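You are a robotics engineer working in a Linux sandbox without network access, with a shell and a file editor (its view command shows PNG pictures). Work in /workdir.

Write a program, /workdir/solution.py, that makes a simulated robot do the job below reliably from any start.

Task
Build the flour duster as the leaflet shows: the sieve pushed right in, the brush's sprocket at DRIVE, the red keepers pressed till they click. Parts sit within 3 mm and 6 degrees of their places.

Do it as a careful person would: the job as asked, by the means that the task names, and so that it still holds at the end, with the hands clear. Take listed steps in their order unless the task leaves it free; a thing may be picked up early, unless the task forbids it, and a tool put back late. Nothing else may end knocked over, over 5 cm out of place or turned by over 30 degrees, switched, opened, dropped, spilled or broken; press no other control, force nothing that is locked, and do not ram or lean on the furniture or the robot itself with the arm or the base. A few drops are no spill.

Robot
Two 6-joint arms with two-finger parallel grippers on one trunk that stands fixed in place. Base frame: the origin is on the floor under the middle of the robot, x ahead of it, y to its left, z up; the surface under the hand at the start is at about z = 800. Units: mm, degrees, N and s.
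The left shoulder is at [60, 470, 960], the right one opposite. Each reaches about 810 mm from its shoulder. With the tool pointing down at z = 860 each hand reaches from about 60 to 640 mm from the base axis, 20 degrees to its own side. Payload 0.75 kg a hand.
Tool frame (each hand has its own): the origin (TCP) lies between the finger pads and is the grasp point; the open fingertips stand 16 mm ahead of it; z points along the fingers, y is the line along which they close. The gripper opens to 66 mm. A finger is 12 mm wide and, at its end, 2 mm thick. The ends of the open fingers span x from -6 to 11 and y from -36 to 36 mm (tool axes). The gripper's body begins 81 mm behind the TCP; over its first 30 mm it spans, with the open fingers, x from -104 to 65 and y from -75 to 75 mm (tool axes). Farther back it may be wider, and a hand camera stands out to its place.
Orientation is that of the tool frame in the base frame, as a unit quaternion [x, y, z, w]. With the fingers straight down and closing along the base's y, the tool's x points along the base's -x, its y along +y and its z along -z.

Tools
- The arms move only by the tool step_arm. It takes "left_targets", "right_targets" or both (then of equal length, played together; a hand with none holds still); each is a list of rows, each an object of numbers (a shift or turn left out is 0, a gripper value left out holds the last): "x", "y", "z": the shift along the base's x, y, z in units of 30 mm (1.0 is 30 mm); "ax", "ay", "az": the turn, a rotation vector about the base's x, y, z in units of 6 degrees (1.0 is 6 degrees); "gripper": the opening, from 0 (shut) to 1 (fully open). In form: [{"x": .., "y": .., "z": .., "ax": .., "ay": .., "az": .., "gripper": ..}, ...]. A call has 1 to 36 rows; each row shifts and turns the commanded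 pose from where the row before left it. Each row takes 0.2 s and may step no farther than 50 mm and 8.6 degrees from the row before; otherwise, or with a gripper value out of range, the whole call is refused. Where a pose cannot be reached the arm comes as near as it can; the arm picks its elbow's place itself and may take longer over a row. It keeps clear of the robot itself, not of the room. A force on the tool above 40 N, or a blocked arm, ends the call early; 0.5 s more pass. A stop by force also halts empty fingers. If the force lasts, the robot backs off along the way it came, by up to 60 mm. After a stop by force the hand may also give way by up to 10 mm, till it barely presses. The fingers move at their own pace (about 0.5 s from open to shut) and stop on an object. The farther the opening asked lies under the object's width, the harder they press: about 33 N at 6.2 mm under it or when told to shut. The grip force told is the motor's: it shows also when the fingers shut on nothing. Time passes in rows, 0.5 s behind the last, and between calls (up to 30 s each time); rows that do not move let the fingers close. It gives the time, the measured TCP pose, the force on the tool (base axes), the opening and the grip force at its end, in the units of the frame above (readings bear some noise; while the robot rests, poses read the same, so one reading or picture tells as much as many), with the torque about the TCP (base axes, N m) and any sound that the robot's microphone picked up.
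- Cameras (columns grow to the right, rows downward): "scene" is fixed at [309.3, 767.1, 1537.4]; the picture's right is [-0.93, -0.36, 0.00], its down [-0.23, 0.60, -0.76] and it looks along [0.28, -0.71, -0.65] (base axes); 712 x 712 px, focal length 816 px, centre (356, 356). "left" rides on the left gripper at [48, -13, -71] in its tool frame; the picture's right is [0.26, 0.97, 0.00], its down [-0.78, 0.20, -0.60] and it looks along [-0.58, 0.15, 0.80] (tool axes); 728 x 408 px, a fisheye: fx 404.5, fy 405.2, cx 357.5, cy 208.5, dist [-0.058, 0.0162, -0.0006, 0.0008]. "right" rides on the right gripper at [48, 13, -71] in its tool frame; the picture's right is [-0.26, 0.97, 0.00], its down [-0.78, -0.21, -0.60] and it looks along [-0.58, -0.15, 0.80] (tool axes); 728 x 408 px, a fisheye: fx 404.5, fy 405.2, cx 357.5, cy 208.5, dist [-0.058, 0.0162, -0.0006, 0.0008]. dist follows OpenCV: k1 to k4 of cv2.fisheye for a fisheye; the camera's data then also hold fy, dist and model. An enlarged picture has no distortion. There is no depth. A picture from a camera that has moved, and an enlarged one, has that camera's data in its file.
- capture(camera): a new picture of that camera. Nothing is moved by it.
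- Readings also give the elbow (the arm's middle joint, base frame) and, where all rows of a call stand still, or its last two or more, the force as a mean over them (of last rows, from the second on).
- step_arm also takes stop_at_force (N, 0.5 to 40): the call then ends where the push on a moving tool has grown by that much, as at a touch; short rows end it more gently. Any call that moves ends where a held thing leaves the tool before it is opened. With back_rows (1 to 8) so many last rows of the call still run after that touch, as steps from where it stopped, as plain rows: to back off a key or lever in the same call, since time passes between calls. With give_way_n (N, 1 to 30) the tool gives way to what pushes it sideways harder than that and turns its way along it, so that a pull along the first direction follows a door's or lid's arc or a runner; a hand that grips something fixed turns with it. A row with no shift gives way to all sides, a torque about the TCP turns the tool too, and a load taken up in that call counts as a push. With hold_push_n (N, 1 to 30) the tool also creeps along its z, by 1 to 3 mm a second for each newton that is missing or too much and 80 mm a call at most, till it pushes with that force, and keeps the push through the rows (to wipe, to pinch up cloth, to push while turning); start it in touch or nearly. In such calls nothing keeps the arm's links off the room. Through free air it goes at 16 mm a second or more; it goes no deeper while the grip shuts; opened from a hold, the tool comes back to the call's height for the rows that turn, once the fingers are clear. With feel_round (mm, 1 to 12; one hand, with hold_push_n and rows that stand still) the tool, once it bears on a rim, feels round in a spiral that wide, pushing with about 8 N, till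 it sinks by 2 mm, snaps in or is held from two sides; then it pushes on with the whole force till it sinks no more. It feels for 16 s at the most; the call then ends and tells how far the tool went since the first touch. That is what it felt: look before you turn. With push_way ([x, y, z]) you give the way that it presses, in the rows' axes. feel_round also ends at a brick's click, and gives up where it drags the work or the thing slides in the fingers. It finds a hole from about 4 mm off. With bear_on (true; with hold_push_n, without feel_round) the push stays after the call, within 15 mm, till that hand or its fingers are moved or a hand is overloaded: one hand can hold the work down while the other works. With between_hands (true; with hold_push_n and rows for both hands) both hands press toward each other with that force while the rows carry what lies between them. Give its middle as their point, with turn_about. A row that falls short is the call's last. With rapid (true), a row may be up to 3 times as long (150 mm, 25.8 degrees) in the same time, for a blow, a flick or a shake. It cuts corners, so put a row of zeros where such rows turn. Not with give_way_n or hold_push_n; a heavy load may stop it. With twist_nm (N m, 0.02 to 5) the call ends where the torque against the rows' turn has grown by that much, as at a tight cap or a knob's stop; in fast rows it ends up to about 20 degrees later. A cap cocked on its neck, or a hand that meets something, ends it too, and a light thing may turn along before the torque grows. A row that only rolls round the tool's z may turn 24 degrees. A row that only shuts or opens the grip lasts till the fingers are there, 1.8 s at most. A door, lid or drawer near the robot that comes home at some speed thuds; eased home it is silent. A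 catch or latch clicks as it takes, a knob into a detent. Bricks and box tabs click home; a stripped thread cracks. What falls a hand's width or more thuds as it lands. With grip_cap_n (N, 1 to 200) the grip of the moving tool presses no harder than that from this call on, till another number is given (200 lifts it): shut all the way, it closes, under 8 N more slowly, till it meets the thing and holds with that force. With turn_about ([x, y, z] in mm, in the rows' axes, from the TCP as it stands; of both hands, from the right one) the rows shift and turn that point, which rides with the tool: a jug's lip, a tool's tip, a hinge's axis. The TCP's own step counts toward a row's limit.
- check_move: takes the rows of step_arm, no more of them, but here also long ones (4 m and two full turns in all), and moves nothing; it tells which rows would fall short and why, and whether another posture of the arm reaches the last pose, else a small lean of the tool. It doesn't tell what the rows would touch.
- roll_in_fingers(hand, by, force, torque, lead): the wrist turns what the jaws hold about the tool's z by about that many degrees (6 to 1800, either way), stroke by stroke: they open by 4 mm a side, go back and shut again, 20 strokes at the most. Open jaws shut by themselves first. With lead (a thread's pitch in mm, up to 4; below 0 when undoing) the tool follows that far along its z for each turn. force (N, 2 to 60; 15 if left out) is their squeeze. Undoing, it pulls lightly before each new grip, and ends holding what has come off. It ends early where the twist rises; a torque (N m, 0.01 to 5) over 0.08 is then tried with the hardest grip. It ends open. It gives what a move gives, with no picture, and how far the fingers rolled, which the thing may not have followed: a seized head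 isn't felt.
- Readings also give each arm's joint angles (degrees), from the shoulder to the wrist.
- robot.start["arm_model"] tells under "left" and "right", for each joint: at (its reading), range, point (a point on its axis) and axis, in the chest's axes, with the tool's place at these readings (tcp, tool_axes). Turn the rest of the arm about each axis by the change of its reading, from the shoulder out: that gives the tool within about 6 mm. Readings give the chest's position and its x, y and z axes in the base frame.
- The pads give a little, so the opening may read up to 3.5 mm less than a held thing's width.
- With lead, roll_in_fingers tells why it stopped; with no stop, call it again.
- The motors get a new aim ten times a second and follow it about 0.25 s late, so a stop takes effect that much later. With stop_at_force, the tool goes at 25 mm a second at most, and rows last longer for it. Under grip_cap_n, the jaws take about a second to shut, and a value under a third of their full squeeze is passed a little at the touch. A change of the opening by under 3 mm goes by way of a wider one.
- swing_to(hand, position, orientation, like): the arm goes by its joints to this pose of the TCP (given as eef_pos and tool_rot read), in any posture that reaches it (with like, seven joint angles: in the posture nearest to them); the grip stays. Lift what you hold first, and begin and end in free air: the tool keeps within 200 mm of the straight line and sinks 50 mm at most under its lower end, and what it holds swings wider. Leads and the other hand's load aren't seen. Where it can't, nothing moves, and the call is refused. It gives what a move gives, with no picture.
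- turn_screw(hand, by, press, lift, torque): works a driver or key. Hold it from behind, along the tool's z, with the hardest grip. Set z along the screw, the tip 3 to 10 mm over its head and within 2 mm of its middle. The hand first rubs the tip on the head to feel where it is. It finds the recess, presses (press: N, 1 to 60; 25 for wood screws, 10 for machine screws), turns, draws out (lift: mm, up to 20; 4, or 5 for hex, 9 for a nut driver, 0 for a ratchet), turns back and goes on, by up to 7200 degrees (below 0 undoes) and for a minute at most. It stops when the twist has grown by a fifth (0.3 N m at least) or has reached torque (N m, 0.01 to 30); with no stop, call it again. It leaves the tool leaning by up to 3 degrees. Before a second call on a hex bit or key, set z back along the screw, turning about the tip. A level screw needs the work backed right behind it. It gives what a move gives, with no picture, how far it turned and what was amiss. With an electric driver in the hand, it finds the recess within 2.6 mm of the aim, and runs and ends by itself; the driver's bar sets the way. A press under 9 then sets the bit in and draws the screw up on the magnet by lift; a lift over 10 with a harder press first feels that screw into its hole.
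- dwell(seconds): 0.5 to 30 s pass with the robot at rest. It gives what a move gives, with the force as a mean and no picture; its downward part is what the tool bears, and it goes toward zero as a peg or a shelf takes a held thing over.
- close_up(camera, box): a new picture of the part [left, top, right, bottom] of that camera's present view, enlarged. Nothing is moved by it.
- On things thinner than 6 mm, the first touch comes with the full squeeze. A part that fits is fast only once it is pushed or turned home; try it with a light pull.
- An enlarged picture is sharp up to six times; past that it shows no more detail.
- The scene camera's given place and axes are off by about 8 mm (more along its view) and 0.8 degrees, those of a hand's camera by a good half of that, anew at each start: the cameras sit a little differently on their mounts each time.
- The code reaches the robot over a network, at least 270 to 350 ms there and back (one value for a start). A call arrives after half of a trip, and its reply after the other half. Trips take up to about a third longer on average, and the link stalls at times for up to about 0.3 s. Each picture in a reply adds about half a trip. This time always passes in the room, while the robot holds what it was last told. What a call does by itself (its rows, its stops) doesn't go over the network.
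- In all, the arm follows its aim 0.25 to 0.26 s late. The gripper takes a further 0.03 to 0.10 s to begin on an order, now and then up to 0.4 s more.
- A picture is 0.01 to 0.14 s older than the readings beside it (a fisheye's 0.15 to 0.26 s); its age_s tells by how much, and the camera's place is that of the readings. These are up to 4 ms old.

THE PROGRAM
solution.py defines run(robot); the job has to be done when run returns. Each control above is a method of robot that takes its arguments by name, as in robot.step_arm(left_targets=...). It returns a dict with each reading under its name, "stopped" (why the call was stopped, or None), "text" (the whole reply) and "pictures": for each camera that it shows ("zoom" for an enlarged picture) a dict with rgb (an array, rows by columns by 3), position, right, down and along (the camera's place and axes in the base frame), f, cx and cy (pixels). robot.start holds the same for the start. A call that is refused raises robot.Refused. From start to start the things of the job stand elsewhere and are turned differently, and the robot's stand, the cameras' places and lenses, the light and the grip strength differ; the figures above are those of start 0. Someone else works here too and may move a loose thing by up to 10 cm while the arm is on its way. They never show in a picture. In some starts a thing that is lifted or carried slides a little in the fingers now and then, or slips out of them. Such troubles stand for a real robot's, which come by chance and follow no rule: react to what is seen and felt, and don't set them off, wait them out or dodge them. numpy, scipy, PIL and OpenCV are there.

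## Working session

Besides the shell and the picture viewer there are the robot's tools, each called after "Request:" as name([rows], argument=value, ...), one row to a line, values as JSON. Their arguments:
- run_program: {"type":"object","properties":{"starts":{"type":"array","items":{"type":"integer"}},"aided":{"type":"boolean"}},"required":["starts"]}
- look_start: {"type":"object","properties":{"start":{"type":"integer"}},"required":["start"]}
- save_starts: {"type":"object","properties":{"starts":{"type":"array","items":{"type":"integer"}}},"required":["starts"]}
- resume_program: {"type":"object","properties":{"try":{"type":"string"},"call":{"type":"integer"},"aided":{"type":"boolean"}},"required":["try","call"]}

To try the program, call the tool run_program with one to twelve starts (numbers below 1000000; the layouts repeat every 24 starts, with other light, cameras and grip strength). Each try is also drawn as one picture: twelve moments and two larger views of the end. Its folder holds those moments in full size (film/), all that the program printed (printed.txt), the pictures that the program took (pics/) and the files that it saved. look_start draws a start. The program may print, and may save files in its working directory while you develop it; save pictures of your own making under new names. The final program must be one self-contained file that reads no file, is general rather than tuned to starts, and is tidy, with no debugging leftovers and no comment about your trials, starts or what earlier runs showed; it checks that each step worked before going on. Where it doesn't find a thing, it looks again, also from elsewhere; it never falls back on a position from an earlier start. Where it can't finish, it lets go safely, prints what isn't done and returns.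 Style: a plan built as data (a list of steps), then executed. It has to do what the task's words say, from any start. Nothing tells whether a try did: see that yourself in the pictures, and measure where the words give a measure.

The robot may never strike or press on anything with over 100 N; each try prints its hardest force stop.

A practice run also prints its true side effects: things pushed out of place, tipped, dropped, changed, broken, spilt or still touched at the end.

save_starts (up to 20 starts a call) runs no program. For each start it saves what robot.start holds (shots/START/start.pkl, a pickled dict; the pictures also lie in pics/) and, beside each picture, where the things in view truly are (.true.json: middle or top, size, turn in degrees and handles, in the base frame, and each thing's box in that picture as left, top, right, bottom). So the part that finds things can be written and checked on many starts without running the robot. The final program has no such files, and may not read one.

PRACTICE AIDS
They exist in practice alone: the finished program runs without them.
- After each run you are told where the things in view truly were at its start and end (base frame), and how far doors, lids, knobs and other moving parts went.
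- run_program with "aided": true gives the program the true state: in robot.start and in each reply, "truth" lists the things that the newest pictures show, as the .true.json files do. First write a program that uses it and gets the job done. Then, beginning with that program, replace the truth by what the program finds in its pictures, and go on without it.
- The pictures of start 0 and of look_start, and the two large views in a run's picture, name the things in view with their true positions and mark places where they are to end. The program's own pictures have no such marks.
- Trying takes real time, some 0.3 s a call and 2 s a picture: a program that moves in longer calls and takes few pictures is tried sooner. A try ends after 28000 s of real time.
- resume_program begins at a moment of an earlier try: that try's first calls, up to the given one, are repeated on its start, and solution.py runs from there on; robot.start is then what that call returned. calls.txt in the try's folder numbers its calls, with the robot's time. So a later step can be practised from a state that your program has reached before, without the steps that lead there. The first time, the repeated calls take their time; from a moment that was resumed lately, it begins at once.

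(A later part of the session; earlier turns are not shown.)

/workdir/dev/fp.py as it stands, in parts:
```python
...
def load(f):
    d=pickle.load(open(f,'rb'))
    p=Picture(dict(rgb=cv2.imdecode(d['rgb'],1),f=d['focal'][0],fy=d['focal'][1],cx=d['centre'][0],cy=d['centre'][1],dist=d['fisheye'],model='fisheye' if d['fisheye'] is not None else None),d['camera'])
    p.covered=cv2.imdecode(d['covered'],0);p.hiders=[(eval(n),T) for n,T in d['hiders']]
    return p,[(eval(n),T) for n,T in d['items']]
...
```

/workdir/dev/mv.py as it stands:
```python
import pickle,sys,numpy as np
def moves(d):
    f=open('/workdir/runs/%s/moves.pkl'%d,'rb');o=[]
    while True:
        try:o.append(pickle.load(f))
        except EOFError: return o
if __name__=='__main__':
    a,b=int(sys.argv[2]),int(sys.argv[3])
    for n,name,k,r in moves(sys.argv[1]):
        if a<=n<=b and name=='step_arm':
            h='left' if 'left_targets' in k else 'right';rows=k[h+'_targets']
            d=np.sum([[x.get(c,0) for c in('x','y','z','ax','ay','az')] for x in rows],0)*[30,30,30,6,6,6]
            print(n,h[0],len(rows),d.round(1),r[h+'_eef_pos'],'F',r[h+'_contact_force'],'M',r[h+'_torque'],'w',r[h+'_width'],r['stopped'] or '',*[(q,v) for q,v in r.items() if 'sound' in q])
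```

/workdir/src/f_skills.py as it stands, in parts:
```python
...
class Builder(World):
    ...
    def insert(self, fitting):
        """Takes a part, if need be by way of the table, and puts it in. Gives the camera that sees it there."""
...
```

```bash
cd /workdir; cat src/c_vision.py
```

```text
from b_models import *
# ---------------------------------------------------------------- pictures and model fitting


def ramp(value, low, high):
    return np.clip((value - low) / (high - low), 0, 1)


class Picture:
    """A picture with its lens, its camera's pose and what stands in front of it."""

    def __init__(self, data, camera):
        self.rgb, self.camera = np.asarray(data['rgb']), camera
        self.focal = np.array([data['f'], data.get('fy', data['f'])], float)
        self.centre = np.array([data['cx'], data['cy']], float)
        self.fisheye = data['dist'] if data.get('model') == 'fisheye' else None
        self.size = np.array(self.rgb.shape[1::-1])
        self.tone = cv2.GaussianBlur(np.sqrt(self.rgb.astype(np.float32) + 10) * 16, (0, 0), 0.8)
        self.covered = np.zeros(self.rgb.shape[:2], np.uint8)
        self.masks, self.hiders = {}, []

    def bent(self, angle):
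        return angle * np.polyval([*self.fisheye[::-1], 1], angle * angle)

    def pixels(self, points):
        """Where points given in the camera's axes appear."""
        if self.fisheye is None:
            scale = 1 / np.maximum(points[..., 2:], 1e-3)
        else:
            aside = np.linalg.norm(points[..., :2], axis=-1, keepdims=True) + 1e-9
            scale = self.bent(np.arctan2(aside, points[..., 2:])) / aside
        return self.centre + self.focal * points[..., :2] * scale

    def project(self, points):
        return self.pixels(apply(inverse(self.camera), points))

    def rays(self, pixels):
        """The directions of pixels in the base frame."""
        flat_on = (np.asarray(pixels, float) - self.centre) / self.focal
        if self.fisheye is not None:
            aside = np.linalg.norm(flat_on, axis=-1, keepdims=True) + 1e-9
            angles = np.linspace(0, 1.5, 150)
            flat_on = flat_on / aside * np.tan(np.interp(aside, self.bent(angles), angles))
        return unit(np.concatenate([flat_on, np.ones_like(flat_on[..., :1])], -1)) @ self.camera[:3, :3].T

    def on_plane(self, pixels, height):
        rays, eye = self.rays(pixels), self.camera[:3, 3]
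        return eye + rays * (height - eye[2]) / np.minimum(rays[..., 2:], -1e-3)

    def shows(self, pixels, border=3):
        inside = ((pixels > border) & (pixels < self.size - border)).all(-1)
        at = np.clip(pixels, 0, self.size - 1).astype(int)
        return inside & (self.covered[at[..., 1], at[..., 0]] == 0)

    def scale(self, place):
        """Pixels to the millimetre at a place."""
        return self.focal[0] / max(apply(inverse(self.camera), place)[2] if self.fisheye is None
                                   else norm(place - self.camera[:3, 3]), 20)

    def paint(self, canvas, pieces, T, shrink=1.0, origin=0):
        seen = inverse(self.camera) @ T
        for piece in pieces:
            points = apply(seen, piece)
            if points[:, 2].min() > 1:
                outline = np.clip((self.pixels(points) * shrink - origin - 0.5) * 8, -1e5, 1e5).astype(np.int32)
                cv2.fillConvexPoly(canvas, cv2.convexHull(outline), 1, shift=3)
        return canvas

    def cover(self, pieces, T, border=4):
        """Marks the part of the picture that these pieces hide."""
        area = self.paint(np.zeros_like(self.covered), pieces, T)
        self.covered |= cv2.dilate(area, np.ones((2 * border + 1,) * 2, np.uint8))

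    def mask(self, colour):
        """How much each pixel looks like the colour, from 0 to 1."""
        if colour not in self.masks:
            r, g, b = cv2.split(cv2.GaussianBlur(self.rgb.astype(np.float32), (0, 0), 0.8) + 12)
            low, high = np.minimum(np.minimum(r, g), b), np.maximum(np.maximum(r, g), b)
            self.masks[colour] = {
                'red': lambda: ramp(r / np.maximum(g, b), 1.3, 1.7) * ramp(r, 60, 85),
                'blue': lambda: ramp(b / r, 1.35, 1.7) * ramp(b / g, 1.15, 1.35) * ramp(b, 45, 70),
                'tan': lambda: np.maximum(ramp(np.minimum(r, g), 250, 260), ramp(r / b, 1.15, 1.3) * ramp(r / g, 0.88, 0.96)
                                          * ramp(g / b, 1.05, 1.15) * ramp(r, 60, 90)),
                'gold': lambda: ramp(r / b, 1.6, 2.1) * ramp(g / b, 1.3, 1.6) * ramp(r / g, 0.95, 1.05),
                'green': lambda: ramp(g / r, 1.25, 1.5) * ramp(g / b, 1.03, 1.15) * ramp(b / r, 0.85, 1.0) * ramp(g, 45, 65),
                'white': lambda: ramp(low / high, 0.62, 0.78) * ramp(low, 75, 125),
            }[colour]().astype(np.float32)
        return self.masks[colour]


def sample(image, pixels):
    at = (pixels - 0.5).astype(np.float32)
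    return cv2.remap(image, at[..., 0], at[..., 1], cv2.INTER_LINEAR, borderMode=cv2.BORDER_REPLICATE)


def outline(solid, picture, T, most):
    """The solid's edge points that the picture shows: their numbers, pixels and normals."""
    eye, seen = picture.camera[:3, 3], inverse(picture.camera) @ T
    points = apply(seen, solid.points)
    within = (points[:, 2] > 10) & picture.shows(picture.pixels(points))
    index = thinned(solid.edges_seen(apply(inverse(T), eye), 2 * most, within), most)
    for other, place in picture.hiders:
        index = index[~other.hides(apply(inverse(place) @ T, solid.points[index]), apply(inverse(place), eye), 0.3)]
    pixels = picture.pixels(apply(seen, solid.points[index]))
    along = unit(picture.pixels(apply(seen, solid.points[index] + 0.1 * solid.along[index])) - pixels)
    return index, pixels, along[:, ::-1] * (-1, 1)


def edges_near(solid, picture, index, pixels, normals, reach, keep=5):
    """For each edge point, the offsets and strengths of the picture's edges along its normal."""
    steps = np.arange(-int(reach) - 2, int(reach) + 3)
    line = pixels[:, None] + normals[:, None] * steps[:, None]
    along = normals[:, None, ::-1] * (-1, 1)
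    tones = np.array([sample(picture.tone, line + aside * along) for aside in (-3, -1, 1, 3)])
    slopes = (tones[:, :, 2:] - tones[:, :, :-2]) / 3.5
    mean = slopes.mean(0)
    slope = np.sqrt(np.einsum('nsc,nsc->ns', mean, mean))
    uneven = np.sqrt(np.einsum('ansc,ansc->ns', slopes - mean, slopes - mean) / 4)
    before, here, after = slope[:, :-2], slope[:, 1:-1], slope[:, 2:]
    strength = np.where((here > before) & (here >= after), np.maximum(here - uneven[:, 1:-1] - 0.4, 0), 0)
    strength = strength / (strength + np.float32(3)) * picture.shows(line[:, 2:-2], 0)
    for colour in set(solid.colours) - {None}:
        rows = np.array([c == colour for c in solid.colours])[solid.owner[index]]
        if rows.any():
            like = sample(picture.mask(colour), line[rows])
            strength[rows] *= 0.1 + 0.9 * np.maximum(like[:, :-4], like[:, 4:])
    offset = steps[2:-2] + 0.5 * (before - after) / np.minimum(before - 2 * here + after, -1e-6)
    best = np.argsort(-strength, 1)[:, :keep]
    return np.take_along_axis(np.clip(offset, -reach - 1, reach + 1), best, 1), np.take_along_axis(strength, best, 1)


def fit(solid, picture, T, doubt, about, tries=24, seed=0):
    """Lays the solid's edges on the picture's. T is right within doubt: three shifts along the axes
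    of about and three turns round them. Gives the pose and how well the edges match."""
    doubt, chance, moved = np.array(doubt, float), np.random.default_rng(seed), np.zeros(6)
    held = inverse(about) @ T
    for share in (1, 0.5, 0.2, 0, 0):
        index, pixels, normals = outline(solid, picture, T, 300 if share else 600)
        if len(index) < 15:
            return T, 0.0
        J = np.stack([((picture.project(apply(nudge(about, moved + step) @ held, solid.points[index])) - pixels) * normals).sum(1)
                      for step in np.eye(6) * 0.01], 1) * 100
        fine = max(0.7, 0.22 * picture.scale(apply(T, solid.middle)))
        spread = share * np.sqrt(np.mean((J * doubt) ** 2) * 6)
        offset, strength = edges_near(solid, picture, index, pixels, normals, min(2 * spread + 4 * fine, 70))
        steps = chance.normal(size=(tries if share else 1, 6)) * doubt * share * 0.8
        steps[0] = 0
        for width in np.geomspace(max(spread / 3, 1.5 * fine), max(spread / 12, fine), 9 if share else 4):
            miss = (offset - (steps @ J.T)[..., None]).astype(np.float32) / np.float32(width)
            match = strength * np.exp(-0.5 * np.minimum(miss * miss, 60))
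            belief = match / (match.sum(2, keepdims=True) + 0.15) * (40 / len(index) / width ** 2)
            normal = (J.T * belief.sum(2)[:, None]) @ J + np.diag(doubt ** -2.0)
            pull = (belief * offset).sum(2) @ J - moved / doubt ** 2
            steps = np.linalg.solve(normal, pull[..., None])[..., 0]
        scores = match.max(2).mean(1) - 0.002 * (((steps + moved) / doubt) ** 2).sum(1)
        moved = moved + steps[scores.argmax()]
        T = nudge(about, moved) @ held
    return T, float(scores.max())


def best_of(fits):
    return max(fits, key=lambda found: found[1])


def close_fit(solid, picture, T, doubt, about):
    return best_of(fit(solid, picture, T, doubt, about, 36, seed) for seed in range(3))


def free_fit(solid, picture, T, doubt, rounds=4):
    """Fits again from the best pose so far till the match grows no better. doubt: mm across
    and along the view, degrees round the axes across it and round the view."""
    score = -1.0
    for seed in range(rounds):
        middle = apply(T, solid.middle)
        ray = unit(middle - picture.camera[:3, 3])
        across = unit(np.cross(picture.camera[:3, 1], ray))
        about = pose(np.array([across, np.cross(ray, across), ray]).T, middle)
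        other, match = fit(solid, picture, T, np.array(doubt)[[0, 0, 1, 2, 2, 3]], about, 36 if seed else 24, seed)
        gain = match - score
        if gain > 0:
            T, score = other, match
        if gain < 0.01:
            break
    return T, score


def search(part, picture, place, span, rotations):
    """Slides the part, in each of these rotations, over the picture within span of a place.
    Gives (score, pose) for each rotation, best first."""
    solid, eye = part.solid, picture.camera[:3, 3]
    shrink = min(1.0, 30 / solid.radius / picture.scale(place))
    slide = int(span * picture.scale(place) * shrink) + 1
    half = 48 + slide
    origin = picture.project(place) * shrink - half

    def window(image, border):
        blurred = cv2.GaussianBlur(image, (0, 0), 0.45 / shrink)
        return cv2.warpAffine(blurred, np.c_[np.eye(2) * shrink, shrink / 2 - 0.5 - origin], (2 * half,) * 2,
                              borderMode=border)

    free = window((picture.covered == 0).astype(np.float32), cv2.BORDER_CONSTANT)
    tone = window(picture.tone, cv2.BORDER_REPLICATE)
    dx, dy = cv2.Sobel(tone, -1, 1, 0) / 8, cv2.Sobel(tone, -1, 0, 1) / 8
    slopes = np.array([np.linalg.norm(dx * np.cos(a) + dy * np.sin(a), axis=2) for a in np.arange(8) * np.pi / 8])
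    maps = [cv2.GaussianBlur(np.maximum(s - 0.8 * t, 0) / (s + 8) * free, (0, 0), 0.8)
            for s, t in zip(slopes, np.roll(slopes, 4, 0))]
    maps = np.lib.stride_tricks.sliding_window_view(np.array(maps, np.float32), (2 * slide + 1,) * 2, (1, 2))
    if part.colour:
        colour = (window(picture.mask(part.colour), cv2.BORDER_REPLICATE) - 0.5) * free
    found = []
    for R in rotations:
        T = pose(R, place - R @ solid.middle)
        index = solid.edges_seen(apply(inverse(T), eye), 150)
        points = apply(T, solid.points[index])
        pixels = picture.project(points)
        along = picture.project(points + solid.along[index] @ R.T) - pixels
        way = np.round(np.arctan2(along[:, 1], along[:, 0]) / np.pi * 8 + 4).astype(int) % 8
        at = np.clip(pixels * shrink - origin - slide, 0, 95).astype(int)
        scores = maps[way, at[:, 1], at[:, 0]].mean(0)
        if part.colour:
            area = picture.paint(np.zeros((96, 96), np.uint8), part.coloured[part.colour], T, shrink, origin + slide)
            ring = cv2.dilate(area, np.ones((7, 7), np.uint8)) - area
            kernel = (area / max(area.sum(), 1) - ring / max(ring.sum(), 1)).astype(np.float32)
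            scores = scores + 0.6 * cv2.matchTemplate(colour, kernel, cv2.TM_CCORR)
        row, column = np.unravel_index(scores.argmax(), scores.shape)
        middle = picture.on_plane(picture.project(place) + (np.array([column, row]) - slide) / shrink, place[2])
        found.append((float(scores.max()), pose(R, middle - R @ solid.middle)))
    return sorted(found, key=lambda f: -f[0])


def colour_match(part, picture, T, name):
    """One of the part's colours within its outline less that just outside, from -1 to 1."""
    shrink = min(1.0, 60 / part.solid.radius / picture.scale(T[:3, 3]))
    size = tuple((picture.size * shrink).astype(int))
    area = picture.paint(np.zeros(size[::-1], np.uint8), part.coloured[name], T, shrink)
    ring = cv2.dilate(area, np.ones((9, 9), np.uint8)) - area
    free = cv2.resize(picture.covered, size, interpolation=cv2.INTER_NEAREST) == 0
    colour = cv2.resize(picture.mask(name), size, interpolation=cv2.INTER_AREA)
    inside, outside = colour[(area > 0) & free], colour[(ring > 0) & free]
    return float(inside.mean() - outside.mean()) if len(inside) > 0.2 * area.sum() and len(outside) else 0.0


def rating(part, picture, T, edges):
    """How well the picture bears out a pose; a part that is really there gets about 1.5 to 2."""
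    if part.colour is None:
        return edges / 0.29
    return edges / 0.6 + sum(colour_match(part, picture, T, name) * (1.05 if name == part.colour else 0.5)
                             for name in part.coloured)


def track(part, picture, T, doubt, rounds=3):
    """The rating and pose of a part that is known to be near T."""
    T, edges = free_fit(part.solid, picture, T, doubt, rounds)
    return rating(part, picture, T, edges), T


def recognise(part, picture, place, span):
    """The rating and pose of a part that lies within span of a place, whichever way round."""
    small = part.solid.radius < 50
    rough, fine = ((1.5, 8, 7, 7), (1, 4, 4, 4)) if small else ((4, 14, 4, 4), (2, 6, 2, 2))
    guesses = search(part, picture, place, span, part.rotations)[:6 if small else 3]
    best = max((track(part, picture, T, rough, 1) for _, T in guesses), key=first)
    best = track(part, picture, best[1], fine)
    for _ in range(2):
        rivals = [track(part, picture, best[1] @ other, fine, 2) for other in part.lookalikes]
        best, last = max([best] + rivals, key=lambda found: found[0] + 0.06 * found[1][2, 2]), best
        if best is last:
            break
    return best


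def blobs(part, picture):
    """Places on the table where the picture shows about as much of the part's colour as the part has."""
    mask = picture.mask(part.colour) * (picture.covered == 0)
    if part.colour == 'white':
        grey = cv2.GaussianBlur(picture.rgb.min(2), (0, 0), 0.8)
        mask = mask * (cv2.morphologyEx(grey, cv2.MORPH_TOPHAT, np.ones((41, 41), np.uint8)) > 45)
    mask = cv2.morphologyEx((mask > 0.4).astype(np.uint8), cv2.MORPH_CLOSE, np.ones((3, 3), np.uint8))
    _, _, stats, middles = cv2.connectedComponentsWithStats(mask)
    found = []
    for area, middle in zip(stats[1:, cv2.CC_STAT_AREA], middles[1:]):
        place = picture.on_plane(middle + 0.5, TABLE + 20)
        odd = abs(np.log(area / picture.scale(place) ** 2 / part.area))
        if odd < 1.3 and 200 < place[0] < 830 and abs(place[1]) < 620:
            found.append((odd, place))
    return [place for _, place in sorted(found, key=first)]


def boards_in(picture):
    """The poses of the green boards."""
    mask = cv2.morphologyEx((picture.mask('green') > 0.5).astype(np.uint8), cv2.MORPH_OPEN, np.ones((3, 3), np.uint8))
    points = picture.on_plane(np.argwhere(mask)[:, ::-1] + 0.5, TABLE + 5)[:, :2]
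    points = points[(points[:, 0] > 350) & (points[:, 0] < 900) & (np.abs(points[:, 1]) < 600)]
    found = []
    while len(points) > 2000:
        best = (0,)
        for yaw in np.arange(0, 90, 1.5):
            R = rot(Z * yaw)[:2, :2]
            turned = points @ R
            origin = turned.min(0) - 140
            cells = ((turned - origin) / 3).astype(int)
            counts = np.zeros(cells.max(0) + 48, np.float32)
            np.add.at(counts, tuple(cells.T), 1)
            inside = sum(cv2.boxFilter(counts, -1, (side, side), normalize=False) for side in (83, 87, 91))
            at = np.unravel_index(inside.argmax(), inside.shape)
            best = max(best, (inside[at], yaw, *(R @ (origin + 3 * np.array(at) + 1.5))))
        T = flat(best[2], best[3], TABLE, best[1])
        taken = np.abs((points - T[:2, 3]) @ T[:2, :2]).max(1) < 150
        if taken.sum() / picture.scale(T[:3, 3]) ** 2 < 10000:
            break
        found.append(T)
        points = points[~taken]
    return found
```

```bash
cd /workdir; for s in 0 22 15 4; do echo "=== $s"; grep -h "PRINT\|Traceback\|Error\|STOPPED\|== step\|cpu" runs/025_start$s/trace.txt | cut -c1-220; done
```

```text
=== 0
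[0 0s] == step 0 align the left camera
[2 3s] == step 1 align the right camera
[4 7s] == step 2 measure the arms
[26 75s] PRINT measure the arms: the views of the trough disagree
[49 150s] PRINT measure the arms: the views of the trough disagree
[72 227s] PRINT measure the arms: the views of the trough disagree
[95 301s] == step 3 find the parts
[105 312s] == step 4 bring the trough within reach
[138 398s] == step 5 push the sieve in
[140 405s] PRINT push the sieve in: no hand can take the sieve
[144 410s] PRINT push the sieve in: no hand can take the sieve
[148 415s] PRINT push the sieve in: no hand can take the sieve
[152 420s] PRINT push the sieve in: no hand can take the sieve
[154 424s] PRINT Not done: push the sieve in
[155 428s] cpu 149
=== 22
[0 0s] == step 0 align the left camera
[2 3s] == step 1 align the right camera
[4 7s] == step 2 measure the arms
[26 72s] == step 3 find the parts
[36 82s] == step 4 bring the trough within reach
[70 162s] == step 5 push the sieve in
[75 176s] PRINT push the sieve in: the sieve is not where it was
[81 185s] PRINT push the sieve in: the sieve is not where it was
[87 194s] PRINT push the sieve in: the sieve is not where it was
[93 203s] PRINT push the sieve in: the sieve is not where it was
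[95 206s] PRINT Not done: push the sieve in
[96 210s] cpu 63
=== 15
[0 0s] == step 0 align the left camera
[2 3s] == step 1 align the right camera
[4 7s] == step 2 measure the arms
[26 72s] == step 3 find the parts
[36 81s] == step 4 bring the trough within reach
[53 133s] PRINT bring the trough within reach: no hand can take the keeper
[57 141s] PRINT bring the trough within reach: no hand can take the keeper
[61 148s] PRINT bring the trough within reach: no hand can take the keeper
[65 156s] PRINT bring the trough within reach: no hand can take the keeper
[67 162s] PRINT Not done: bring the trough within reach
[68 165s] cpu 70
=== 4
[0 0s] == step 0 align the left camera
[2 4s] == step 1 align the right camera
[4 8s] == step 2 measure the arms
[26 74s] == step 3 find the parts
[36 84s] == step 4 bring the trough within reach
[100 224s] == step 5 push the sieve in
[124 284s] == step 6 seat the bearing opposite DRIVE
[136 314s] PRINT seat the bearing opposite DRIVE: the bearing has shifted in the fingers
[138 318s] PRINT seat the bearing opposite DRIVE: no hand can take the bearing
[140 320s] PRINT seat the bearing opposite DRIVE: no hand can take the bearing
[142 323s] PRINT seat the bearing opposite DRIVE: no hand can take the bearing
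[144 325s] PRINT Not done: seat the bearing opposite DRIVE
[150 332s] cpu 85
```

```bash
cd /workdir; for s in 5 10 11 1 7 16 3 19; do echo "=== $s"; grep -h "PRINT\|Traceback\|Error\|STOPPED\|cpu" runs/025_start$s/trace.txt | cut -c1-200; done; cat dev/off.py dev/fp.py
```

```text
=== 5
[89 211s] STOPPED stopped in row 3 (right hand): the force on the tool passed its limit at 40 N (the readings are from after the stop); the commanded pose is now the measured one
[89 211s] PRINT bring the trough within reach: the right arm was stopped: stopped in row 3 (right hand): the force on the tool passed its limit at 40 N (the readings are from after the stop); the comm
[160 348s] PRINT seat the bearing opposite DRIVE: the fingers missed the bearing
[196 424s] PRINT seat the bearing at DRIVE: no hand can take the bearing
[200 431s] PRINT seat the bearing at DRIVE: no hand can take the bearing
[204 439s] PRINT seat the bearing at DRIVE: no hand can take the bearing
[208 447s] PRINT seat the bearing at DRIVE: no hand can take the bearing
[210 452s] PRINT Not done: seat the bearing at DRIVE
[211 457s] cpu 107
=== 10
[111 279s] PRINT seat the bearing at DRIVE: no hand can take the bearing
[115 285s] PRINT seat the bearing at DRIVE: no hand can take the bearing
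[119 292s] PRINT seat the bearing at DRIVE: no hand can take the bearing
[123 299s] PRINT seat the bearing at DRIVE: no hand can take the bearing
[125 304s] PRINT Not done: seat the bearing at DRIVE
[126 308s] cpu 87
=== 11
[159 340s] PRINT seat the bearing at DRIVE: no hand can take the bearing
[163 348s] PRINT seat the bearing at DRIVE: no hand can take the bearing
[167 356s] PRINT seat the bearing at DRIVE: no hand can take the bearing
[171 364s] PRINT seat the bearing at DRIVE: no hand can take the bearing
[173 371s] PRINT Not done: seat the bearing at DRIVE
[174 374s] cpu 108
=== 1
[144 332s] PRINT lay the brush in: the brush does not go in
[173 379s] PRINT lay the brush in: the brush does not sit in its place
[179 388s] STOPPED stopped in row 3 (right hand): the force on the tool passed its limit at 40 N (the readings are from after the stop); the commanded pose is now the measured one
[179 388s] PRINT lay the brush in: the right arm was stopped: stopped in row 3 (right hand): the force on the tool passed its limit at 40 N (the readings are from after the stop); the commanded pose i
[241 493s] PRINT lay the brush in: the brush is nowhere to be seen
[243 497s] PRINT Not done: lay the brush in
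[244 500s] cpu 121
=== 7
[135 299s] STOPPED stopped in row 4 (left hand): the force on the tool passed its limit at 40 N (the readings are from after the stop); the commanded pose is now the measured one
[135 299s] PRINT push the sieve in: the left arm was stopped: stopped in row 4 (left hand): the force on the tool passed its limit at 40 N (the readings are from after the stop); the commanded pose is
[139 304s] PRINT push the sieve in: the sieve has shifted in the fingers
[253 568s] PRINT lay the brush in: the brush does not sit in its place
[296 652s] PRINT lay the brush in: the brush is nowhere to be seen
[336 723s] PRINT lay the brush in: the brush is nowhere to be seen
[381 804s] PRINT lay the brush in: the brush is nowhere to be seen
[383 806s] PRINT Not done: lay the brush in
[384 809s] cpu 177
=== 16
[28 75s] PRINT measure the arms: the views of the trough disagree
[193 475s] PRINT lay the brush in: the brush does not sit in its place
[197 483s] PRINT lay the brush in: no hand can take the brush
[240 568s] PRINT lay the brush in: the brush is nowhere to be seen
[301 676s] PRINT lay the brush in: the brush is nowhere to be seen
[303 679s] PRINT Not done: lay the brush in
[304 682s] cpu 181
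=== 3
[230 549s] cpu 122
=== 19
[120 279s] STOPPED stopped in row 3 (left hand): the force on the tool passed its limit at 40 N (the readings are from after the stop); the commanded pose is now the measured one
[120 279s] PRINT push the sieve in: the left arm was stopped: stopped in row 3 (left hand): the force on the tool passed its limit at 40 N (the readings are from after the stop); the commanded pose is
[181 411s] PRINT seat the bearing at DRIVE: the bearing is not where it was
[236 535s] PRINT lay the brush in: the brush cannot be made out in the fingers
[242 555s] PRINT lay the brush in: the trough is not where it was
[358 813s] cpu 168
"""offline: load a checkpoint with the current src"""
import os,sys,tempfile
d=tempfile.mkdtemp();os.chdir(d);sys.path.insert(0,'/workdir/dev')
from hooks import *
import hooks
def ck(run,i):
    S.robot=None;job,_=Un(open('/workdir/runs/%s/ck_%d.pkl'%(run,i),'rb')).load();return job
"""load a saved fit picture"""
import sys,pickle; sys.path.insert(0,'/workdir/src')
from f_skills import *
np.set_printoptions(precision=2,suppress=True,linewidth=200)
def load(f):
    d=pickle.load(open(f,'rb'))
    p=Picture(dict(rgb=cv2.imdecode(d['rgb'],1),f=d['focal'][0],fy=d['focal'][1],cx=d['centre'][0],cy=d['centre'][1],dist=d['fisheye'],model='fisheye' if d['fisheye'] is not None else None),d['camera'])
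    p.covered=cv2.imdecode(d['covered'],0);p.hiders=[(eval(n),T) for n,T in d['hiders']]
    return p,[(eval(n),T) for n,T in d['items']]
def draw(p,items,z=1):
    im=cv2.resize(p.rgb[:,:,::-1],None,fx=z,fy=z,interpolation=cv2.INTER_CUBIC).copy()
    for k,(solid,T) in enumerate(items):
        for a in outline(solid,p,T,700)[1]: cv2.circle(im,tuple(np.round((a*z-.5)*8).astype(int)),7,[(255,255,0),(0,0,255),(0,255,0)][k%3],-1,cv2.LINE_AA,3)
    return im
def vec(T): return np.r_[T[:3,3],rotvec(T)]
```

```bash
cd /workdir; cut -c1-200 runs/025_start0/trace.txt | awk 'NR<=200' | grep -v "^\[[0-9]* [0-9]*s\] fix" | head -120
```

```text
[0 0s] == step 0 align the left camera
[2 3s] == step 1 align the right camera
[4 7s] == step 2 measure the arms
[8 14s] spot trough scene 2.10 (593.8 -21.5 -10.6 y128.8 t0.8) err [ -5.6   0.4 -10.6] y-0 tilt 0 1.2s
[9 14s] spot trough scene 2.08 (593.7 -21.4 -10.5 y128.8 t0.8) err [ -5.7   0.5 -10.5] y-0 tilt 0 1.4s
[9 14s] calib 0.07 [0. 0. 0. 0. 0. 0.] [0. 0. 0. 0. 0. 0.] (601.5 -19.6 0.0 y128.8 t0.0) 0.3s
[11 22s] spot trough left 1.59 (599.4 -23.7 -1.8 y128.2 t0.6) err [-0.8 -2.2 -1.8] y-1 tilt 0 1.4s
[11 22s] calib 0.06 [ 0.3 -0.  -0.  -0.6 -0.1 -0.1] [-0.  0. -0. -0.  0.  0.] (601.6 -23.6 0.0 y128.8 t0.0) 0.6s
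[13 28s] spot trough left 1.90 (601.2 -24.6 1.4 y128.9 t0.3) err [ 1.  -2.5  1.4] y-0 tilt 0 1.4s
[13 28s] calib 0.15 [ 0.4 -0.1  0.1 -0.8  0.   0.2] [-0. -0. -0. -0.  0.  0.] (601.0 -23.1 0.0 y128.7 t0.0) 0.9s
[15 34s] spot trough left 1.69 (599.5 -21.2 -1.1 y128.8 t0.3) err [-0.7  0.7 -1.1] y-0 tilt 0 1.2s
[15 34s] calib 0.33 [ 0.1 -0.2  0.3 -1.  -0.  -0.1] [ 0.  0. -0.  0. -0.  0.] (596.9 -25.1 0.0 y128.8 t0.0) 0.9s
[17 40s] spot trough left 1.83 (596.7 -25.4 0.2 y128.8 t0.0) err [-3.3 -3.5  0.2] y-0 tilt 0 1.2s
[17 40s] calib 0.33 [ 0.1 -0.2  0.3 -1.  -0.  -0.1] [ 0. -0.  0. -0. -0.  0.] (596.6 -25.0 0.0 y128.7 t0.0) 1.0s
[20 50s] spot trough right 2.05 (598.8 -42.2 -11.6 y128.8 t3.9) err [ -0.2 -17.4 -11.7] y-0 tilt 0 0.9s
[20 50s] calib 0.33 [ 1.1 -0.2  0.3 -1.  -0.  -0. ] [-0.1 -0.1 -0.   2.3 -3.  -1.2] (605.2 -15.4 0.0 y129.7 t0.0) 1.1s
[22 56s] spot trough right 1.93 (603.9 -14.4 0.0 y129.7 t0.2) err [3.9 7.5 0. ] y1 tilt 0 1.2s
[22 56s] calib 0.34 [ 1.1 -0.2  0.3 -1.  -0.   0. ] [-0.2 -0.  -0.   2.3 -3.1 -1.2] (605.3 -15.3 0.0 y129.7 t0.0) 1.7s
[24 65s] spot trough right 1.82 (606.7 -14.4 -0.2 y129.6 t0.2) err [ 6.8  7.4 -0.2] y1 tilt 0 1.1s
[24 65s] calib 0.40 [ 1.2 -0.2  0.3 -1.  -0.   0. ] [-0.2  0.1 -0.1  2.4 -3.1 -1.4] (606.1 -14.3 0.0 y129.7 t0.0) 2.2s
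[26 75s] spot trough right 1.99 (592.2 -19.8 -15.1 y129.7 t2.0) err [ -6.4   2.8 -15.1] y1 tilt 0 1.1s
[26 75s] calib 3.09 [ 0.2 -0.2  0.3 -1.  -0.   0. ] [-0.1 -3.5  5.7  2.4 -5.7 -0.6] (597.3 -24.1 0.0 y128.7 t0.0) 3.6s
[26 75s] calib 3.09 [ 0.2 -0.2  0.3 -1.  -0.   0. ] [-0.1 -3.5  5.7  2.4 -5.7 -0.6] (597.3 -24.1 0.0 y128.7 t0.0) 3.0s
[26 75s] PRINT measure the arms: the views of the trough disagree
[31 90s] spot trough scene 2.11 (597.3 -24.3 -0.2 y128.7 t0.1) err [-2.6 -2.3 -0.2] y-0 tilt 0 1.2s
[32 90s] spot trough scene 2.08 (597.3 -24.1 -0.1 y128.7 t0.1) err [-2.7 -2.1 -0.1] y-0 tilt 0 1.1s
[32 90s] calib 0.07 [0. 0. 0. 0. 0. 0.] [0. 0. 0. 0. 0. 0.] (601.6 -19.7 0.0 y128.8 t0.0) 0.3s
[34 98s] spot trough left 1.60 (599.6 -23.6 -1.6 y128.2 t0.7) err [-0.6 -2.1 -1.6] y-1 tilt 0 1.3s
[34 98s] calib 0.06 [ 0.3  0.   0.  -0.6 -0.3 -0.1] [ 0.  0.  0.  0. -0.  0.] (602.3 -23.6 0.0 y128.8 t0.0) 0.5s
[36 104s] spot trough left 1.85 (601.4 -25.4 0.7 y128.7 t0.4) err [ 1.1 -3.2  0.7] y-0 tilt 0 1.2s
[36 104s] calib 0.17 [ 0.5 -0.1  0.1 -0.7  0.   0.2] [-0. -0. -0. -0.  0.  0.] (601.5 -22.5 0.0 y128.7 t0.0) 0.5s
[38 110s] spot trough left 1.67 (599.7 -20.6 -1.2 y128.8 t0.3) err [-0.5  1.3 -1.2] y-0 tilt 0 1.1s
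[38 110s] calib 0.39 [ 0.1 -0.2  0.3 -0.9 -0.  -0.1] [ 0.  0.  0.  0. -0.  0.] (597.0 -24.8 0.0 y128.8 t0.0) 1.1s
[40 116s] spot trough left 1.86 (596.8 -25.1 -0.2 y128.8 t0.1) err [-3.3 -3.1 -0.2] y-0 tilt 0 1.2s
[40 116s] calib 0.40 [ 0.1 -0.2  0.2 -0.9  0.  -0.2] [-0.  0. -0.  0. -0.  0.] (596.5 -25.4 0.0 y128.8 t0.0) 0.8s
[43 125s] spot trough right 2.01 (599.0 -42.0 -11.5 y128.7 t3.7) err [ -0.2 -17.3 -11.6] y-0 tilt 0 1.0s
[43 125s] calib 0.38 [ 0.9 -0.2  0.2 -0.9  0.  -0.1] [-0.2 -0.2 -0.1  2.3 -2.6 -1.2] (604.1 -17.0 0.0 y129.6 t0.0) 1.7s
[45 131s] spot trough right 1.98 (602.9 -15.0 0.5 y129.8 t0.3) err [3.  6.9 0.5] y1 tilt 0 1.0s
[45 131s] calib 0.35 [ 1.  -0.2  0.2 -0.9  0.  -0.1] [-0.2 -0.1 -0.1  2.3 -2.9 -1.3] (604.9 -16.0 0.0 y129.7 t0.0) 1.7s
[47 141s] spot trough right 1.79 (606.7 -16.2 0.1 y129.4 t0.1) err [6.7 5.9 0.1] y0 tilt 0 1.3s
[47 141s] calib 0.41 [ 1.1 -0.2  0.3 -0.9  0.  -0. ] [-0.1 -0.1 -0.1  2.3 -3.1 -1.3] (605.6 -15.1 0.0 y129.7 t0.0) 1.9s
[49 150s] spot trough right 1.92 (589.7 -21.6 -17.7 y129.7 t2.4) err [ -8.7   1.2 -17.7] y1 tilt 0 1.3s
[49 150s] calib 3.45 [-0.1 -0.2  0.2 -0.9  0.  -0.1] [-0.1 -4.3  6.8  2.4 -6.1 -0.5] (595.0 -26.7 0.0 y128.5 t0.0) 4.0s
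[49 150s] calib 3.45 [-0.1 -0.2  0.2 -0.9  0.  -0.1] [-0.1 -4.3  6.8  2.4 -6.1 -0.5] (595.0 -26.7 0.0 y128.5 t0.0) 3.7s
[49 150s] PRINT measure the arms: the views of the trough disagree
[54 167s] spot trough scene 2.10 (595.1 -27.0 -0.3 y128.5 t0.1) err [-4.8 -5.  -0.3] y-0 tilt 0 1.2s
[55 167s] spot trough scene 2.09 (595.1 -26.8 -0.1 y128.5 t0.1) err [-4.9 -4.8 -0.1] y-0 tilt 0 1.3s
[55 167s] calib 0.07 [0. 0. 0. 0. 0. 0.] [0. 0. 0. 0. 0. 0.] (601.5 -19.6 0.0 y128.8 t0.0) 0.3s
[57 176s] spot trough left 1.58 (599.3 -23.4 -1.6 y128.2 t0.6) err [-0.8 -1.8 -1.6] y-1 tilt 0 1.3s
[57 176s] calib 0.06 [ 0.3  0.   0.  -0.5 -0.3 -0.1] [-0.  0.  0. -0.  0. -0.] (602.3 -23.3 0.0 y128.8 t0.0) 0.5s
[59 181s] spot trough left 1.86 (601.6 -25.8 1.1 y128.7 t0.4) err [ 1.3 -3.6  1.1] y-0 tilt 0 1.2s
[59 181s] calib 0.20 [ 0.5 -0.1  0.  -0.8  0.1  0.3] [ 0. -0.  0.  0. -0.  0.] (601.5 -22.3 0.0 y128.7 t0.0) 0.7s
[61 187s] spot trough left 1.70 (599.2 -20.5 -0.8 y128.8 t0.3) err [-1.   1.4 -0.8] y-0 tilt 0 0.9s
[61 187s] calib 0.48 [ 0.1 -0.2  0.2 -1.   0.  -0.1] [ 0. -0.  0. -0. -0.  0.] (596.6 -25.1 0.0 y128.8 t0.0) 0.7s
[63 192s] spot trough left 1.84 (596.6 -25.1 -0.0 y128.9 t0.1) err [-3.4 -3.2 -0. ] y-0 tilt 0 1.2s
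[63 192s] calib 0.45 [ 0.  -0.2  0.2 -1.   0.  -0.2] [ 0. -0.  0. -0.  0. -0.] (596.2 -25.5 0.0 y128.8 t0.0) 1.0s
[66 201s] spot trough right 2.04 (599.0 -42.2 -11.5 y128.8 t3.7) err [ -0.2 -17.5 -11.6] y-0 tilt 0 0.9s
[66 201s] calib 0.43 [ 1.  -0.2  0.2 -1.   0.  -0.1] [-0.1 -0.1 -0.1  2.2 -2.7 -1.1] (604.1 -16.8 0.0 y129.6 t0.0) 1.4s
[68 208s] spot trough right 1.94 (602.3 -14.6 0.1 y129.7 t0.2) err [2.5 7.4 0.1] y1 tilt 0 1.0s
[68 208s] calib 0.42 [ 1.1 -0.2  0.2 -1.   0.  -0.1] [-0.2 -0.1 -0.1  2.4 -3.  -1.4] (604.9 -15.9 0.0 y129.7 t0.0) 1.5s
[70 217s] spot trough right 1.75 (606.7 -15.3 0.2 y129.6 t0.1) err [6.8 6.7 0.2] y1 tilt 0 1.3s
[70 217s] calib 0.47 [ 1.2 -0.2  0.2 -1.   0.  -0. ] [-0.2  0.1 -0.2  2.4 -3.1 -1.5] (605.9 -14.6 0.0 y129.8 t0.0) 2.2s
[72 227s] spot trough right 2.01 (592.6 -19.8 -12.4 y129.8 t1.5) err [ -6.3   2.7 -12.4] y1 tilt 0 1.1s
[72 227s] calib 3.39 [ 0.5 -0.2  0.2 -1.   0.  -0.1] [-0.1 -2.5  4.   2.4 -5.  -0.9] (599.9 -21.3 0.0 y129.1 t0.0) 2.5s
[72 227s] calib 3.39 [ 0.5 -0.2  0.2 -1.   0.  -0.1] [-0.1 -2.5  4.   2.4 -5.  -0.9] (599.9 -21.3 0.0 y129.1 t0.0) 3.0s
[72 227s] PRINT measure the arms: the views of the trough disagree
[77 241s] spot trough scene 2.09 (599.9 -21.6 -0.2 y129.0 t0.1) err [ 0.   0.4 -0.2] y0 tilt 0 1.0s
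[78 241s] spot trough scene 2.08 (599.9 -21.5 -0.2 y129.0 t0.1) err [ 0.   0.5 -0.2] y0 tilt 0 1.3s
[78 241s] calib 0.07 [0. 0. 0. 0. 0. 0.] [0. 0. 0. 0. 0. 0.] (601.6 -19.6 0.0 y128.8 t0.0) 0.2s
[80 249s] spot trough left 1.60 (599.3 -23.4 -1.6 y128.2 t0.6) err [-0.8 -1.9 -1.6] y-1 tilt 0 1.3s
[80 249s] calib 0.06 [ 0.3  0.   0.  -0.6 -0.3 -0. ] [ 0. -0. -0.  0. -0.  0.] (602.0 -23.5 0.0 y128.8 t0.0) 0.4s
[82 254s] spot trough left 1.85 (601.4 -25.6 0.9 y128.7 t0.4) err [ 1.1 -3.4  0.9] y-0 tilt 0 0.9s
[82 254s] calib 0.16 [ 0.5 -0.   0.  -0.8  0.1  0.3] [ 0. -0.  0. -0. -0. -0.] (601.4 -22.5 0.0 y128.7 t0.0) 0.5s
[84 260s] spot trough left 1.67 (599.7 -20.7 -1.1 y128.7 t0.4) err [-0.5  1.2 -1.1] y-0 tilt 0 1.2s
[84 260s] calib 0.38 [ 0.1 -0.2  0.2 -1.   0.  -0.1] [ 0. -0. -0.  0. -0.  0.] (597.1 -24.8 0.0 y128.7 t0.0) 1.1s
[86 266s] spot trough left 1.87 (596.8 -25.1 0.1 y128.9 t0.0) err [-3.2 -3.1  0.1] y-0 tilt 0 1.3s
[86 266s] calib 0.39 [ 0.1 -0.2  0.2 -1.   0.1 -0.1] [ 0.  0. -0.  0. -0.  0.] (596.6 -24.9 0.0 y128.7 t0.0) 1.5s
[89 276s] spot trough right 2.09 (599.2 -42.0 -11.6 y128.8 t3.8) err [  0.  -17.2 -11.7] y-0 tilt 0 1.1s
[89 276s] calib 0.38 [ 1.1 -0.2  0.2 -1.   0.1 -0. ] [-0.2 -0.1 -0.1  2.3 -2.8 -1.2] (604.6 -16.1 0.0 y129.6 t0.0) 1.4s
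[91 282s] spot trough right 1.94 (603.4 -14.2 0.8 y129.7 t0.3) err [3.5 7.6 0.8] y1 tilt 0 1.2s
[91 282s] calib 0.36 [ 1.1 -0.2  0.2 -1.   0.1 -0. ] [-0.2 -0.1 -0.1  2.3 -3.  -1.3] (605.2 -15.4 0.0 y129.7 t0.0) 1.4s
[93 292s] spot trough right 1.81 (606.8 -14.8 0.3 y129.6 t0.2) err [6.8 7.1 0.3] y1 tilt 0 1.2s
[93 292s] calib 0.42 [ 1.2 -0.2  0.2 -1.   0.1  0. ] [-0.2  0.  -0.1  2.4 -3.1 -1.4] (606.0 -14.3 0.0 y129.7 t0.0) 2.3s
[95 301s] spot trough right 1.97 (602.7 -14.7 -1.5 y129.8 t0.2) err [ 2.9  7.4 -1.5] y1 tilt 0 1.2s
[95 301s] calib 0.86 [ 1.1 -0.2  0.3 -1.   0.1  0.1] [-0.  -0.3  0.4  2.2 -3.3 -0.9] (604.8 -15.5 0.0 y129.5 t0.0) 2.0s
[95 301s] calib 0.86 [ 1.1 -0.2  0.3 -1.   0.1  0.1] [-0.  -0.3  0.4  2.2 -3.3 -0.9] (604.8 -15.5 0.0 y129.5 t0.0) 1.9s
[95 301s] == step 3 find the parts
[99 312s] spot lid scene 1.66 (646.2 -307.2 1.4 y70.1 t0.6) err [10.2 -3.  -6.6] y0 tilt 0 0.7s
[100 312s] spot sieve scene 1.97 (744.7 359.6 14.7 y-127.9 t8.2) err [1.7 7.6 0.6] y1 tilt 8 0.7s
[101 312s] spot brush scene 1.49 (526.8 -327.0 42.0 y-84.0 t3.9) err [ 6.4 12.   8.7] y1 tilt 11 1.3s
[102 312s] spot keeper scene 2.22 (513.0 387.2 7.3 y141.7 t0.2) err [ 2.   5.2 -0.2] y1 tilt 0 2.3s
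[103 312s] spot keeper scene 2.13 (430.5 258.9 2.8 y144.0 t0.0) err [2.5 6.9 3.3] y1 tilt 0 2.4s
[104 312s] spot bearing scene 1.89 (358.7 226.0 3.6 y120.4 t0.3) err [2.7 6.  3.7] y0 tilt 0 2.2s
[105 312s] spot bearing scene 1.95 (497.6 172.4 8.9 y103.4 t15.4) err [2.1 8.3 4.7] y0 tilt 16 2.7s
[105 312s] == step 4 bring the trough within reach
[107 338s] spot bearing left 1.67 (358.7 222.8 0.5 y120.3 t0.6) err [2.6 2.9 0.6] y0 tilt 0 3.8s
[107 338s] move_aside 0.4s
[107 338s] take bearing left w15 pad [0.  0.  7.5] tilt 1 q [-39.  21. 111.  -0.  48. -69.]
[109 345s] refine bearing left 2.22 (359.0 223.5 0.7 y120.6 t0.1) err [3.  3.5 0.8] y1 tilt 0 0.4s
[112 351s]   reach 1 [ 0.4  0.3 -0.1] (1.3, 2)
[113 352s]   took w 13.8
[114 353s] set_down bearing (370.0 280.0 0.0 y60.0 t0.0) q [-31.  18. 116.  -0.  46.  -1.]
[116 356s] hold bearing True 0.60 w13.8 moved [ 0.1 -0.2 -0.4  0.   0.1 -0.2] err [ 2.2  3.  -0.1] y0 tilt 1
[117 359s]   reach 1 [-1.7 -0.1 -1.1] (3,)
[118 361s]   push lag [ 0.1 -0.4 -0.8] F [1.1, -1.7, 12.2] w 13.8
[121 365s] stroke 25 of 25 to (385.0 35.0 0.0 y-146.0 t0.0) goal (385.0 35.0 0.0 y-146.0 t0.0)
[121 365s] take trough left w62 pad [40.  0. 79.] tilt 45 q [-39.  47.  61. -18.  29.  24.]
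[123 370s] refine trough left 1.20 (603.1 -14.0 0.4 y129.5 t0.1) err [3.2 8.  0.4] y0 tilt 0 0.4s
[127 376s]   reach 3 [-1.3  0.5 -1.4] (1.2,)
[129 379s]   reach 1 [ 0.2  0.3 -0.2] (1.3, 2)
[130 380s]   took w 61.8
[131 386s]   push lag [-16.5 -11.1  -0.7] F [0.3, 18.8, -2.4] w 63.0
[132 388s]   push lag [-15.5 -10.8  -0.4] F [9.7, -4.0, 1.3] w 62.5
[133 389s]   push lag [-6.6 -4.  -0.5] F [12.9, -11.1, 2.0] w 62.1
[138 398s] spot trough left 1.64 (392.0 38.2 -0.2 y-146.9 t0.2) err [ 5.2  3.2 -0.2] y0 tilt 0 1.5s
[138 398s] == step 5 push the sieve in
[140 405s] spot sieve left 2.00 (743.7 360.7 15.5 y-128.1 t8.3) err [0.7 8.7 1.4] y1 tilt 8 0.7s
[140 405s] PRINT push the sieve in: no hand can take the sieve
[144 410s] spot sieve left 1.99 (743.8 360.7 15.2 y-128.1 t8.3) err [0.8 8.7 1.2] y1 tilt 8 0.9s
[144 410s] PRINT push the sieve in: no hand can take the sieve
```

```bash
cd /workdir; cat dev/mj.py; cat > /tmp/a.py <<'E'
import pickle,sys,numpy as np
sys.path.insert(0,'/workdir/src')
def moves(run):
    f=open('/workdir/runs/%s/moves.pkl'%run,'rb')
    while True:
        try: yield pickle.load(f)
        except EOFError: return
for run,a,b in (('025_start0',18,26),('025_start0',92,95),('025_start16',8,28)):
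  for n,name,k,r in moves(run):
    if a<=n<=b and name=='step_arm':
        s='left' if 'left_targets' in k else 'right'
        print(n,s,r[s+'_eef_pos'],r[s+'_joint angles'],r[s+'_contact_force'],[ (q,r[q]) for q in r if 'reach' in q])
E
python /tmp/a.py; grep "spot trough\|calib" runs/025_start16/trace.txt | head -24 | cut -c1-170
```

```text
import sys;sys.path.insert(0,'/workdir/dev');sys.path.insert(0,'/workdir/src')
from mv import moves
from d_arm import *
np.set_printoptions(precision=2,suppress=True,linewidth=200,sign=' ',floatmode='fixed')
class A(Arm):
    def __init__(s,sign): s.shoulder=np.array([60,470*sign,960.]);s.offsets=np.zeros(6)
a,b=int(sys.argv[2]),int(sys.argv[3]);last={}
for n,name,k,r in moves(sys.argv[1]):
    if name!='step_arm': continue
    h='left' if 'left_targets' in k else 'right';arm=A(1 if h=='left' else -1)
    T=pose(Rotation.from_quat(r[h+'_tool_rot']).as_matrix(),r[h+'_eef_pos'])
    if a<=n<=b and h in last:
        C=last[h].copy()
        for x in k[h+'_targets']:
            C=pose(rot([x.get(c,0)*6 for c in('ax','ay','az')])@C[:3,:3],C[:3,3]+[x.get(c,0)*30 for c in 'xyz'])
        q0=arm.backward(last[h])
        print(n,len(k[h+'_targets']),'cmd',arm.backward(C)-q0,'got',arm.backward(T)-q0,'d',T[:3,3]-last[h][:3,3])
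    last[h]=T
18 left [174.8, 200.9, 1061.1] [68.6, -12.1, 0.0, 103.1, -2.5, 89.9, 69.1] [1.7, -6.0, 1.8] []
19 right [471.1, -101.9, 1009.0] [41.8, 26.8, 0.0, 63.8, 0.2, 71.0, 2.0] [-9.6, -8.0, -3.1] []
21 right [546.5, -208.3, 967.1] [19.8, 26.8, 0.0, 75.4, 28.1, 60.3, -100.9] [10.7, 3.2, 0.7] []
23 right [431.8, -4.8, 993.8] [60.1, 37.0, 0.0, 53.6, -28.6, 71.9, 95.7] [-8.1, -14.1, -2.6] []
25 right [569.2, -175.6, 1003.0] [26.6, 53.0, 0.0, 16.7, 10.4, 101.2, -78.2] [0.0, 0.0, -1.8] []
92 right [433.1, -6.0, 993.1] [59.9, 36.8, 0.0, 53.9, -28.4, 71.6, 95.9] [-6.6, -13.3, -3.1] []
94 right [571.1, -176.4, 1005.4] [26.4, 52.0, 0.0, 18.2, 10.3, 100.0, -78.6] [10.9, 5.5, 1.7] []
10 left [544.6, 159.2, 974.2] [26.6, 25.8, 0.0, 76.6, 23.3, 50.0, 3.7] [-9.2, 4.6, -0.5] []
12 left [507.4, 50.7, 964.3] [52.3, 48.3, 0.0, 38.2, -29.7, 80.8, 25.7] [-10.2, 14.7, -3.5] []
14 left [667.3, 244.7, 946.1] [10.8, 54.1, 0.0, 33.1, 33.9, 74.5, -67.0] [10.5, -1.4, 1.9] []
16 left [515.6, 102.3, 964.0] [44.4, 25.2, 0.0, 81.7, -25.9, 39.5, 4.6] [9.1, -9.4, -1.3] []
18 left [577.7, 115.0, 1000.2] [35.0, 40.1, 0.0, 44.7, -1.9, 68.4, 7.0] [-6.8, 5.2, -1.5] []
20 left [146.5, 179.2, 1045.5] [71.8, -14.0, 0.0, 108.1, 2.6, 80.5, 75.6] [2.6, -6.1, 2.3] []
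21 right [564.8, -20.4, 959.0] [41.8, 48.8, 0.0, 39.0, -0.3, 58.5, 1.6] [0.6, 0.5, 1.2] []
23 right [614.1, -82.7, 988.9] [32.9, 49.3, 0.0, 32.6, 7.7, 63.8, -61.7] [-1.4, -0.9, 1.3] []
25 right [566.2, -28.1, 946.0] [41.7, 48.7, 0.0, 41.0, -2.2, 57.8, -1.6] [16.7, 14.8, 1.7] []
27 right [569.1, -31.4, 969.3] [41.2, 46.3, 0.0, 42.1, -2.0, 56.8, -1.1] [14.7, 14.0, 1.1] []
[8 14s] spot trough scene 2.04 (666.4 75.4 2.7 y156.0 t0.7) err [-17.2   0.    2.7] y0 tilt 0 1.2s
[9 14s] spot trough scene 2.04 (666.4 75.5 2.6 y156.0 t0.6) err [-17.2   0.2   2.6] y-0 tilt 0 1.3s
[9 14s] calib 0.07 [0. 0. 0. 0. 0. 0.] [0. 0. 0. 0. 0. 0.] (675.1 71.3 0.0 y156.0 t0.0) 0.3s
[11 23s] spot trough left 1.73 (690.2 76.1 7.7 y158.4 t3.2) err [6.7 3.5 7.6] y2 tilt 0 1.4s
[11 23s] calib 0.07 [-1.2  0.1  0.1  2.9  0.9  0.5] [ 0.  0. -0. -0. -0.  0.] (682.0 76.3 0.0 y155.9 t0.0) 0.7s
[13 28s] spot trough left 1.93 (686.6 23.3 -4.4 y157.1 t0.8) err [-2.9  0.1 -4.4] y-1 tilt 0 1.8s
[13 28s] calib 6.34 [-0.2 -0.3 -3.7  0.3 11.5  2.7] [-0.  0. -0. -0. -0.  0.] (667.2 63.0 0.0 y156.3 t0.0) 1.1s
[15 35s] spot trough left 0.67 (659.7 -87.9 4.2 y176.5 t6.5) err [ -35.  -109.2    3.9] y19 tilt 0 1.2s
[17 40s] spot trough left 1.91 (682.0 65.2 -0.5 y160.9 t3.1) err [-6.1 40.7 -0.5] y3 tilt 0 1.3s
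[17 40s] calib 6.95 [-0.5 -0.9 -2.   0.1 10.3  3.5] [ 0. -0.  0. -0. -0. -0.] (668.9 55.1 0.0 y156.7 t0.0) 1.1s
[19 45s] spot trough left 1.84 (652.2 29.9 5.8 y154.9 t2.6) err [-35.9   7.4   5.8] y-3 tilt 0 1.2s
[19 45s] calib 11.35 [ 2.2  1.4 -4.5  4.3  8.4  5.5] [ 0.  0. -0. -0.  0. -0.] (702.8 70.4 0.0 y155.0 t0.0) 1.4s
[22 56s] spot trough right 1.81 (694.4 24.0 -0.2 y158.6 t2.8) err [ 3.1  2.6 -0.3] y1 tilt 0 1.1s
[22 56s] calib 10.41 [-0.9  1.3 -4.5  4.1  8.8  5.3] [ 3.4  0.1 -0.2 -3.9 -0.6 11.9] (678.5 37.9 0.0 y152.8 t0.0) 1.6s
[24 62s] spot trough right 2.29 (685.7 41.5 -4.7 y150.9 t0.8) err [-3.8 18.9 -4.7] y-7 tilt 0 1.0s
[24 62s] calib 14.74 [-0.7  1.1 -2.8  3.7  5.3  2.5] [ 0.8 -0.1 -0.2  0.3 -0.2  4.2] (687.5 33.7 0.0 y155.6 t0.0) 2.2s
[26 69s] spot trough right 1.94 (687.4 33.8 2.0 y155.9 t0.5) err [-3.  10.7  2. ] y-2 tilt 0 1.2s
[26 69s] calib 13.67 [-0.7  1.2 -3.   3.6  5.5  2.3] [ 0.7 -0.  -0.2  0.8 -0.1  3.8] (686.6 33.4 0.0 y155.9 t0.0) 2.6s
[28 75s] spot trough right 2.00 (686.5 34.0 0.5 y156.1 t0.3) err [-3.6 10.8  0.5] y-2 tilt 0 1.1s
[28 75s] calib 11.98 [-0.8  1.6 -3.7  3.9  6.2  2.7] [ 0.9 -0.  -0.3  0.4  0.1  4.5] (685.6 33.3 0.0 y155.5 t0.0) 2.7s
[28 75s] calib 11.98 [-0.8  1.6 -3.7  3.9  6.2  2.7] [ 0.9 -0.  -0.3  0.4  0.1  4.5] (685.6 33.3 0.0 y155.5 t0.0) 2.8s
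[33 88s] spot trough scene 2.03 (690.9 -18.6 0.2 y157.2 t0.3) err [  0.9 -41.4   0.2] y-1 tilt 0 1.3s
[34 88s] spot trough scene 1.98 (690.9 -18.5 0.2 y157.1 t0.3) err [  1.  -41.3   0.2] y-1 tilt 0 1.2s
[34 88s] calib 0.08 [0. 0. 0. 0. 0. 0.] [0. 0. 0. 0. 0. 0.] (683.1 19.3 0.0 y158.0 t0.0) 0.3s
```

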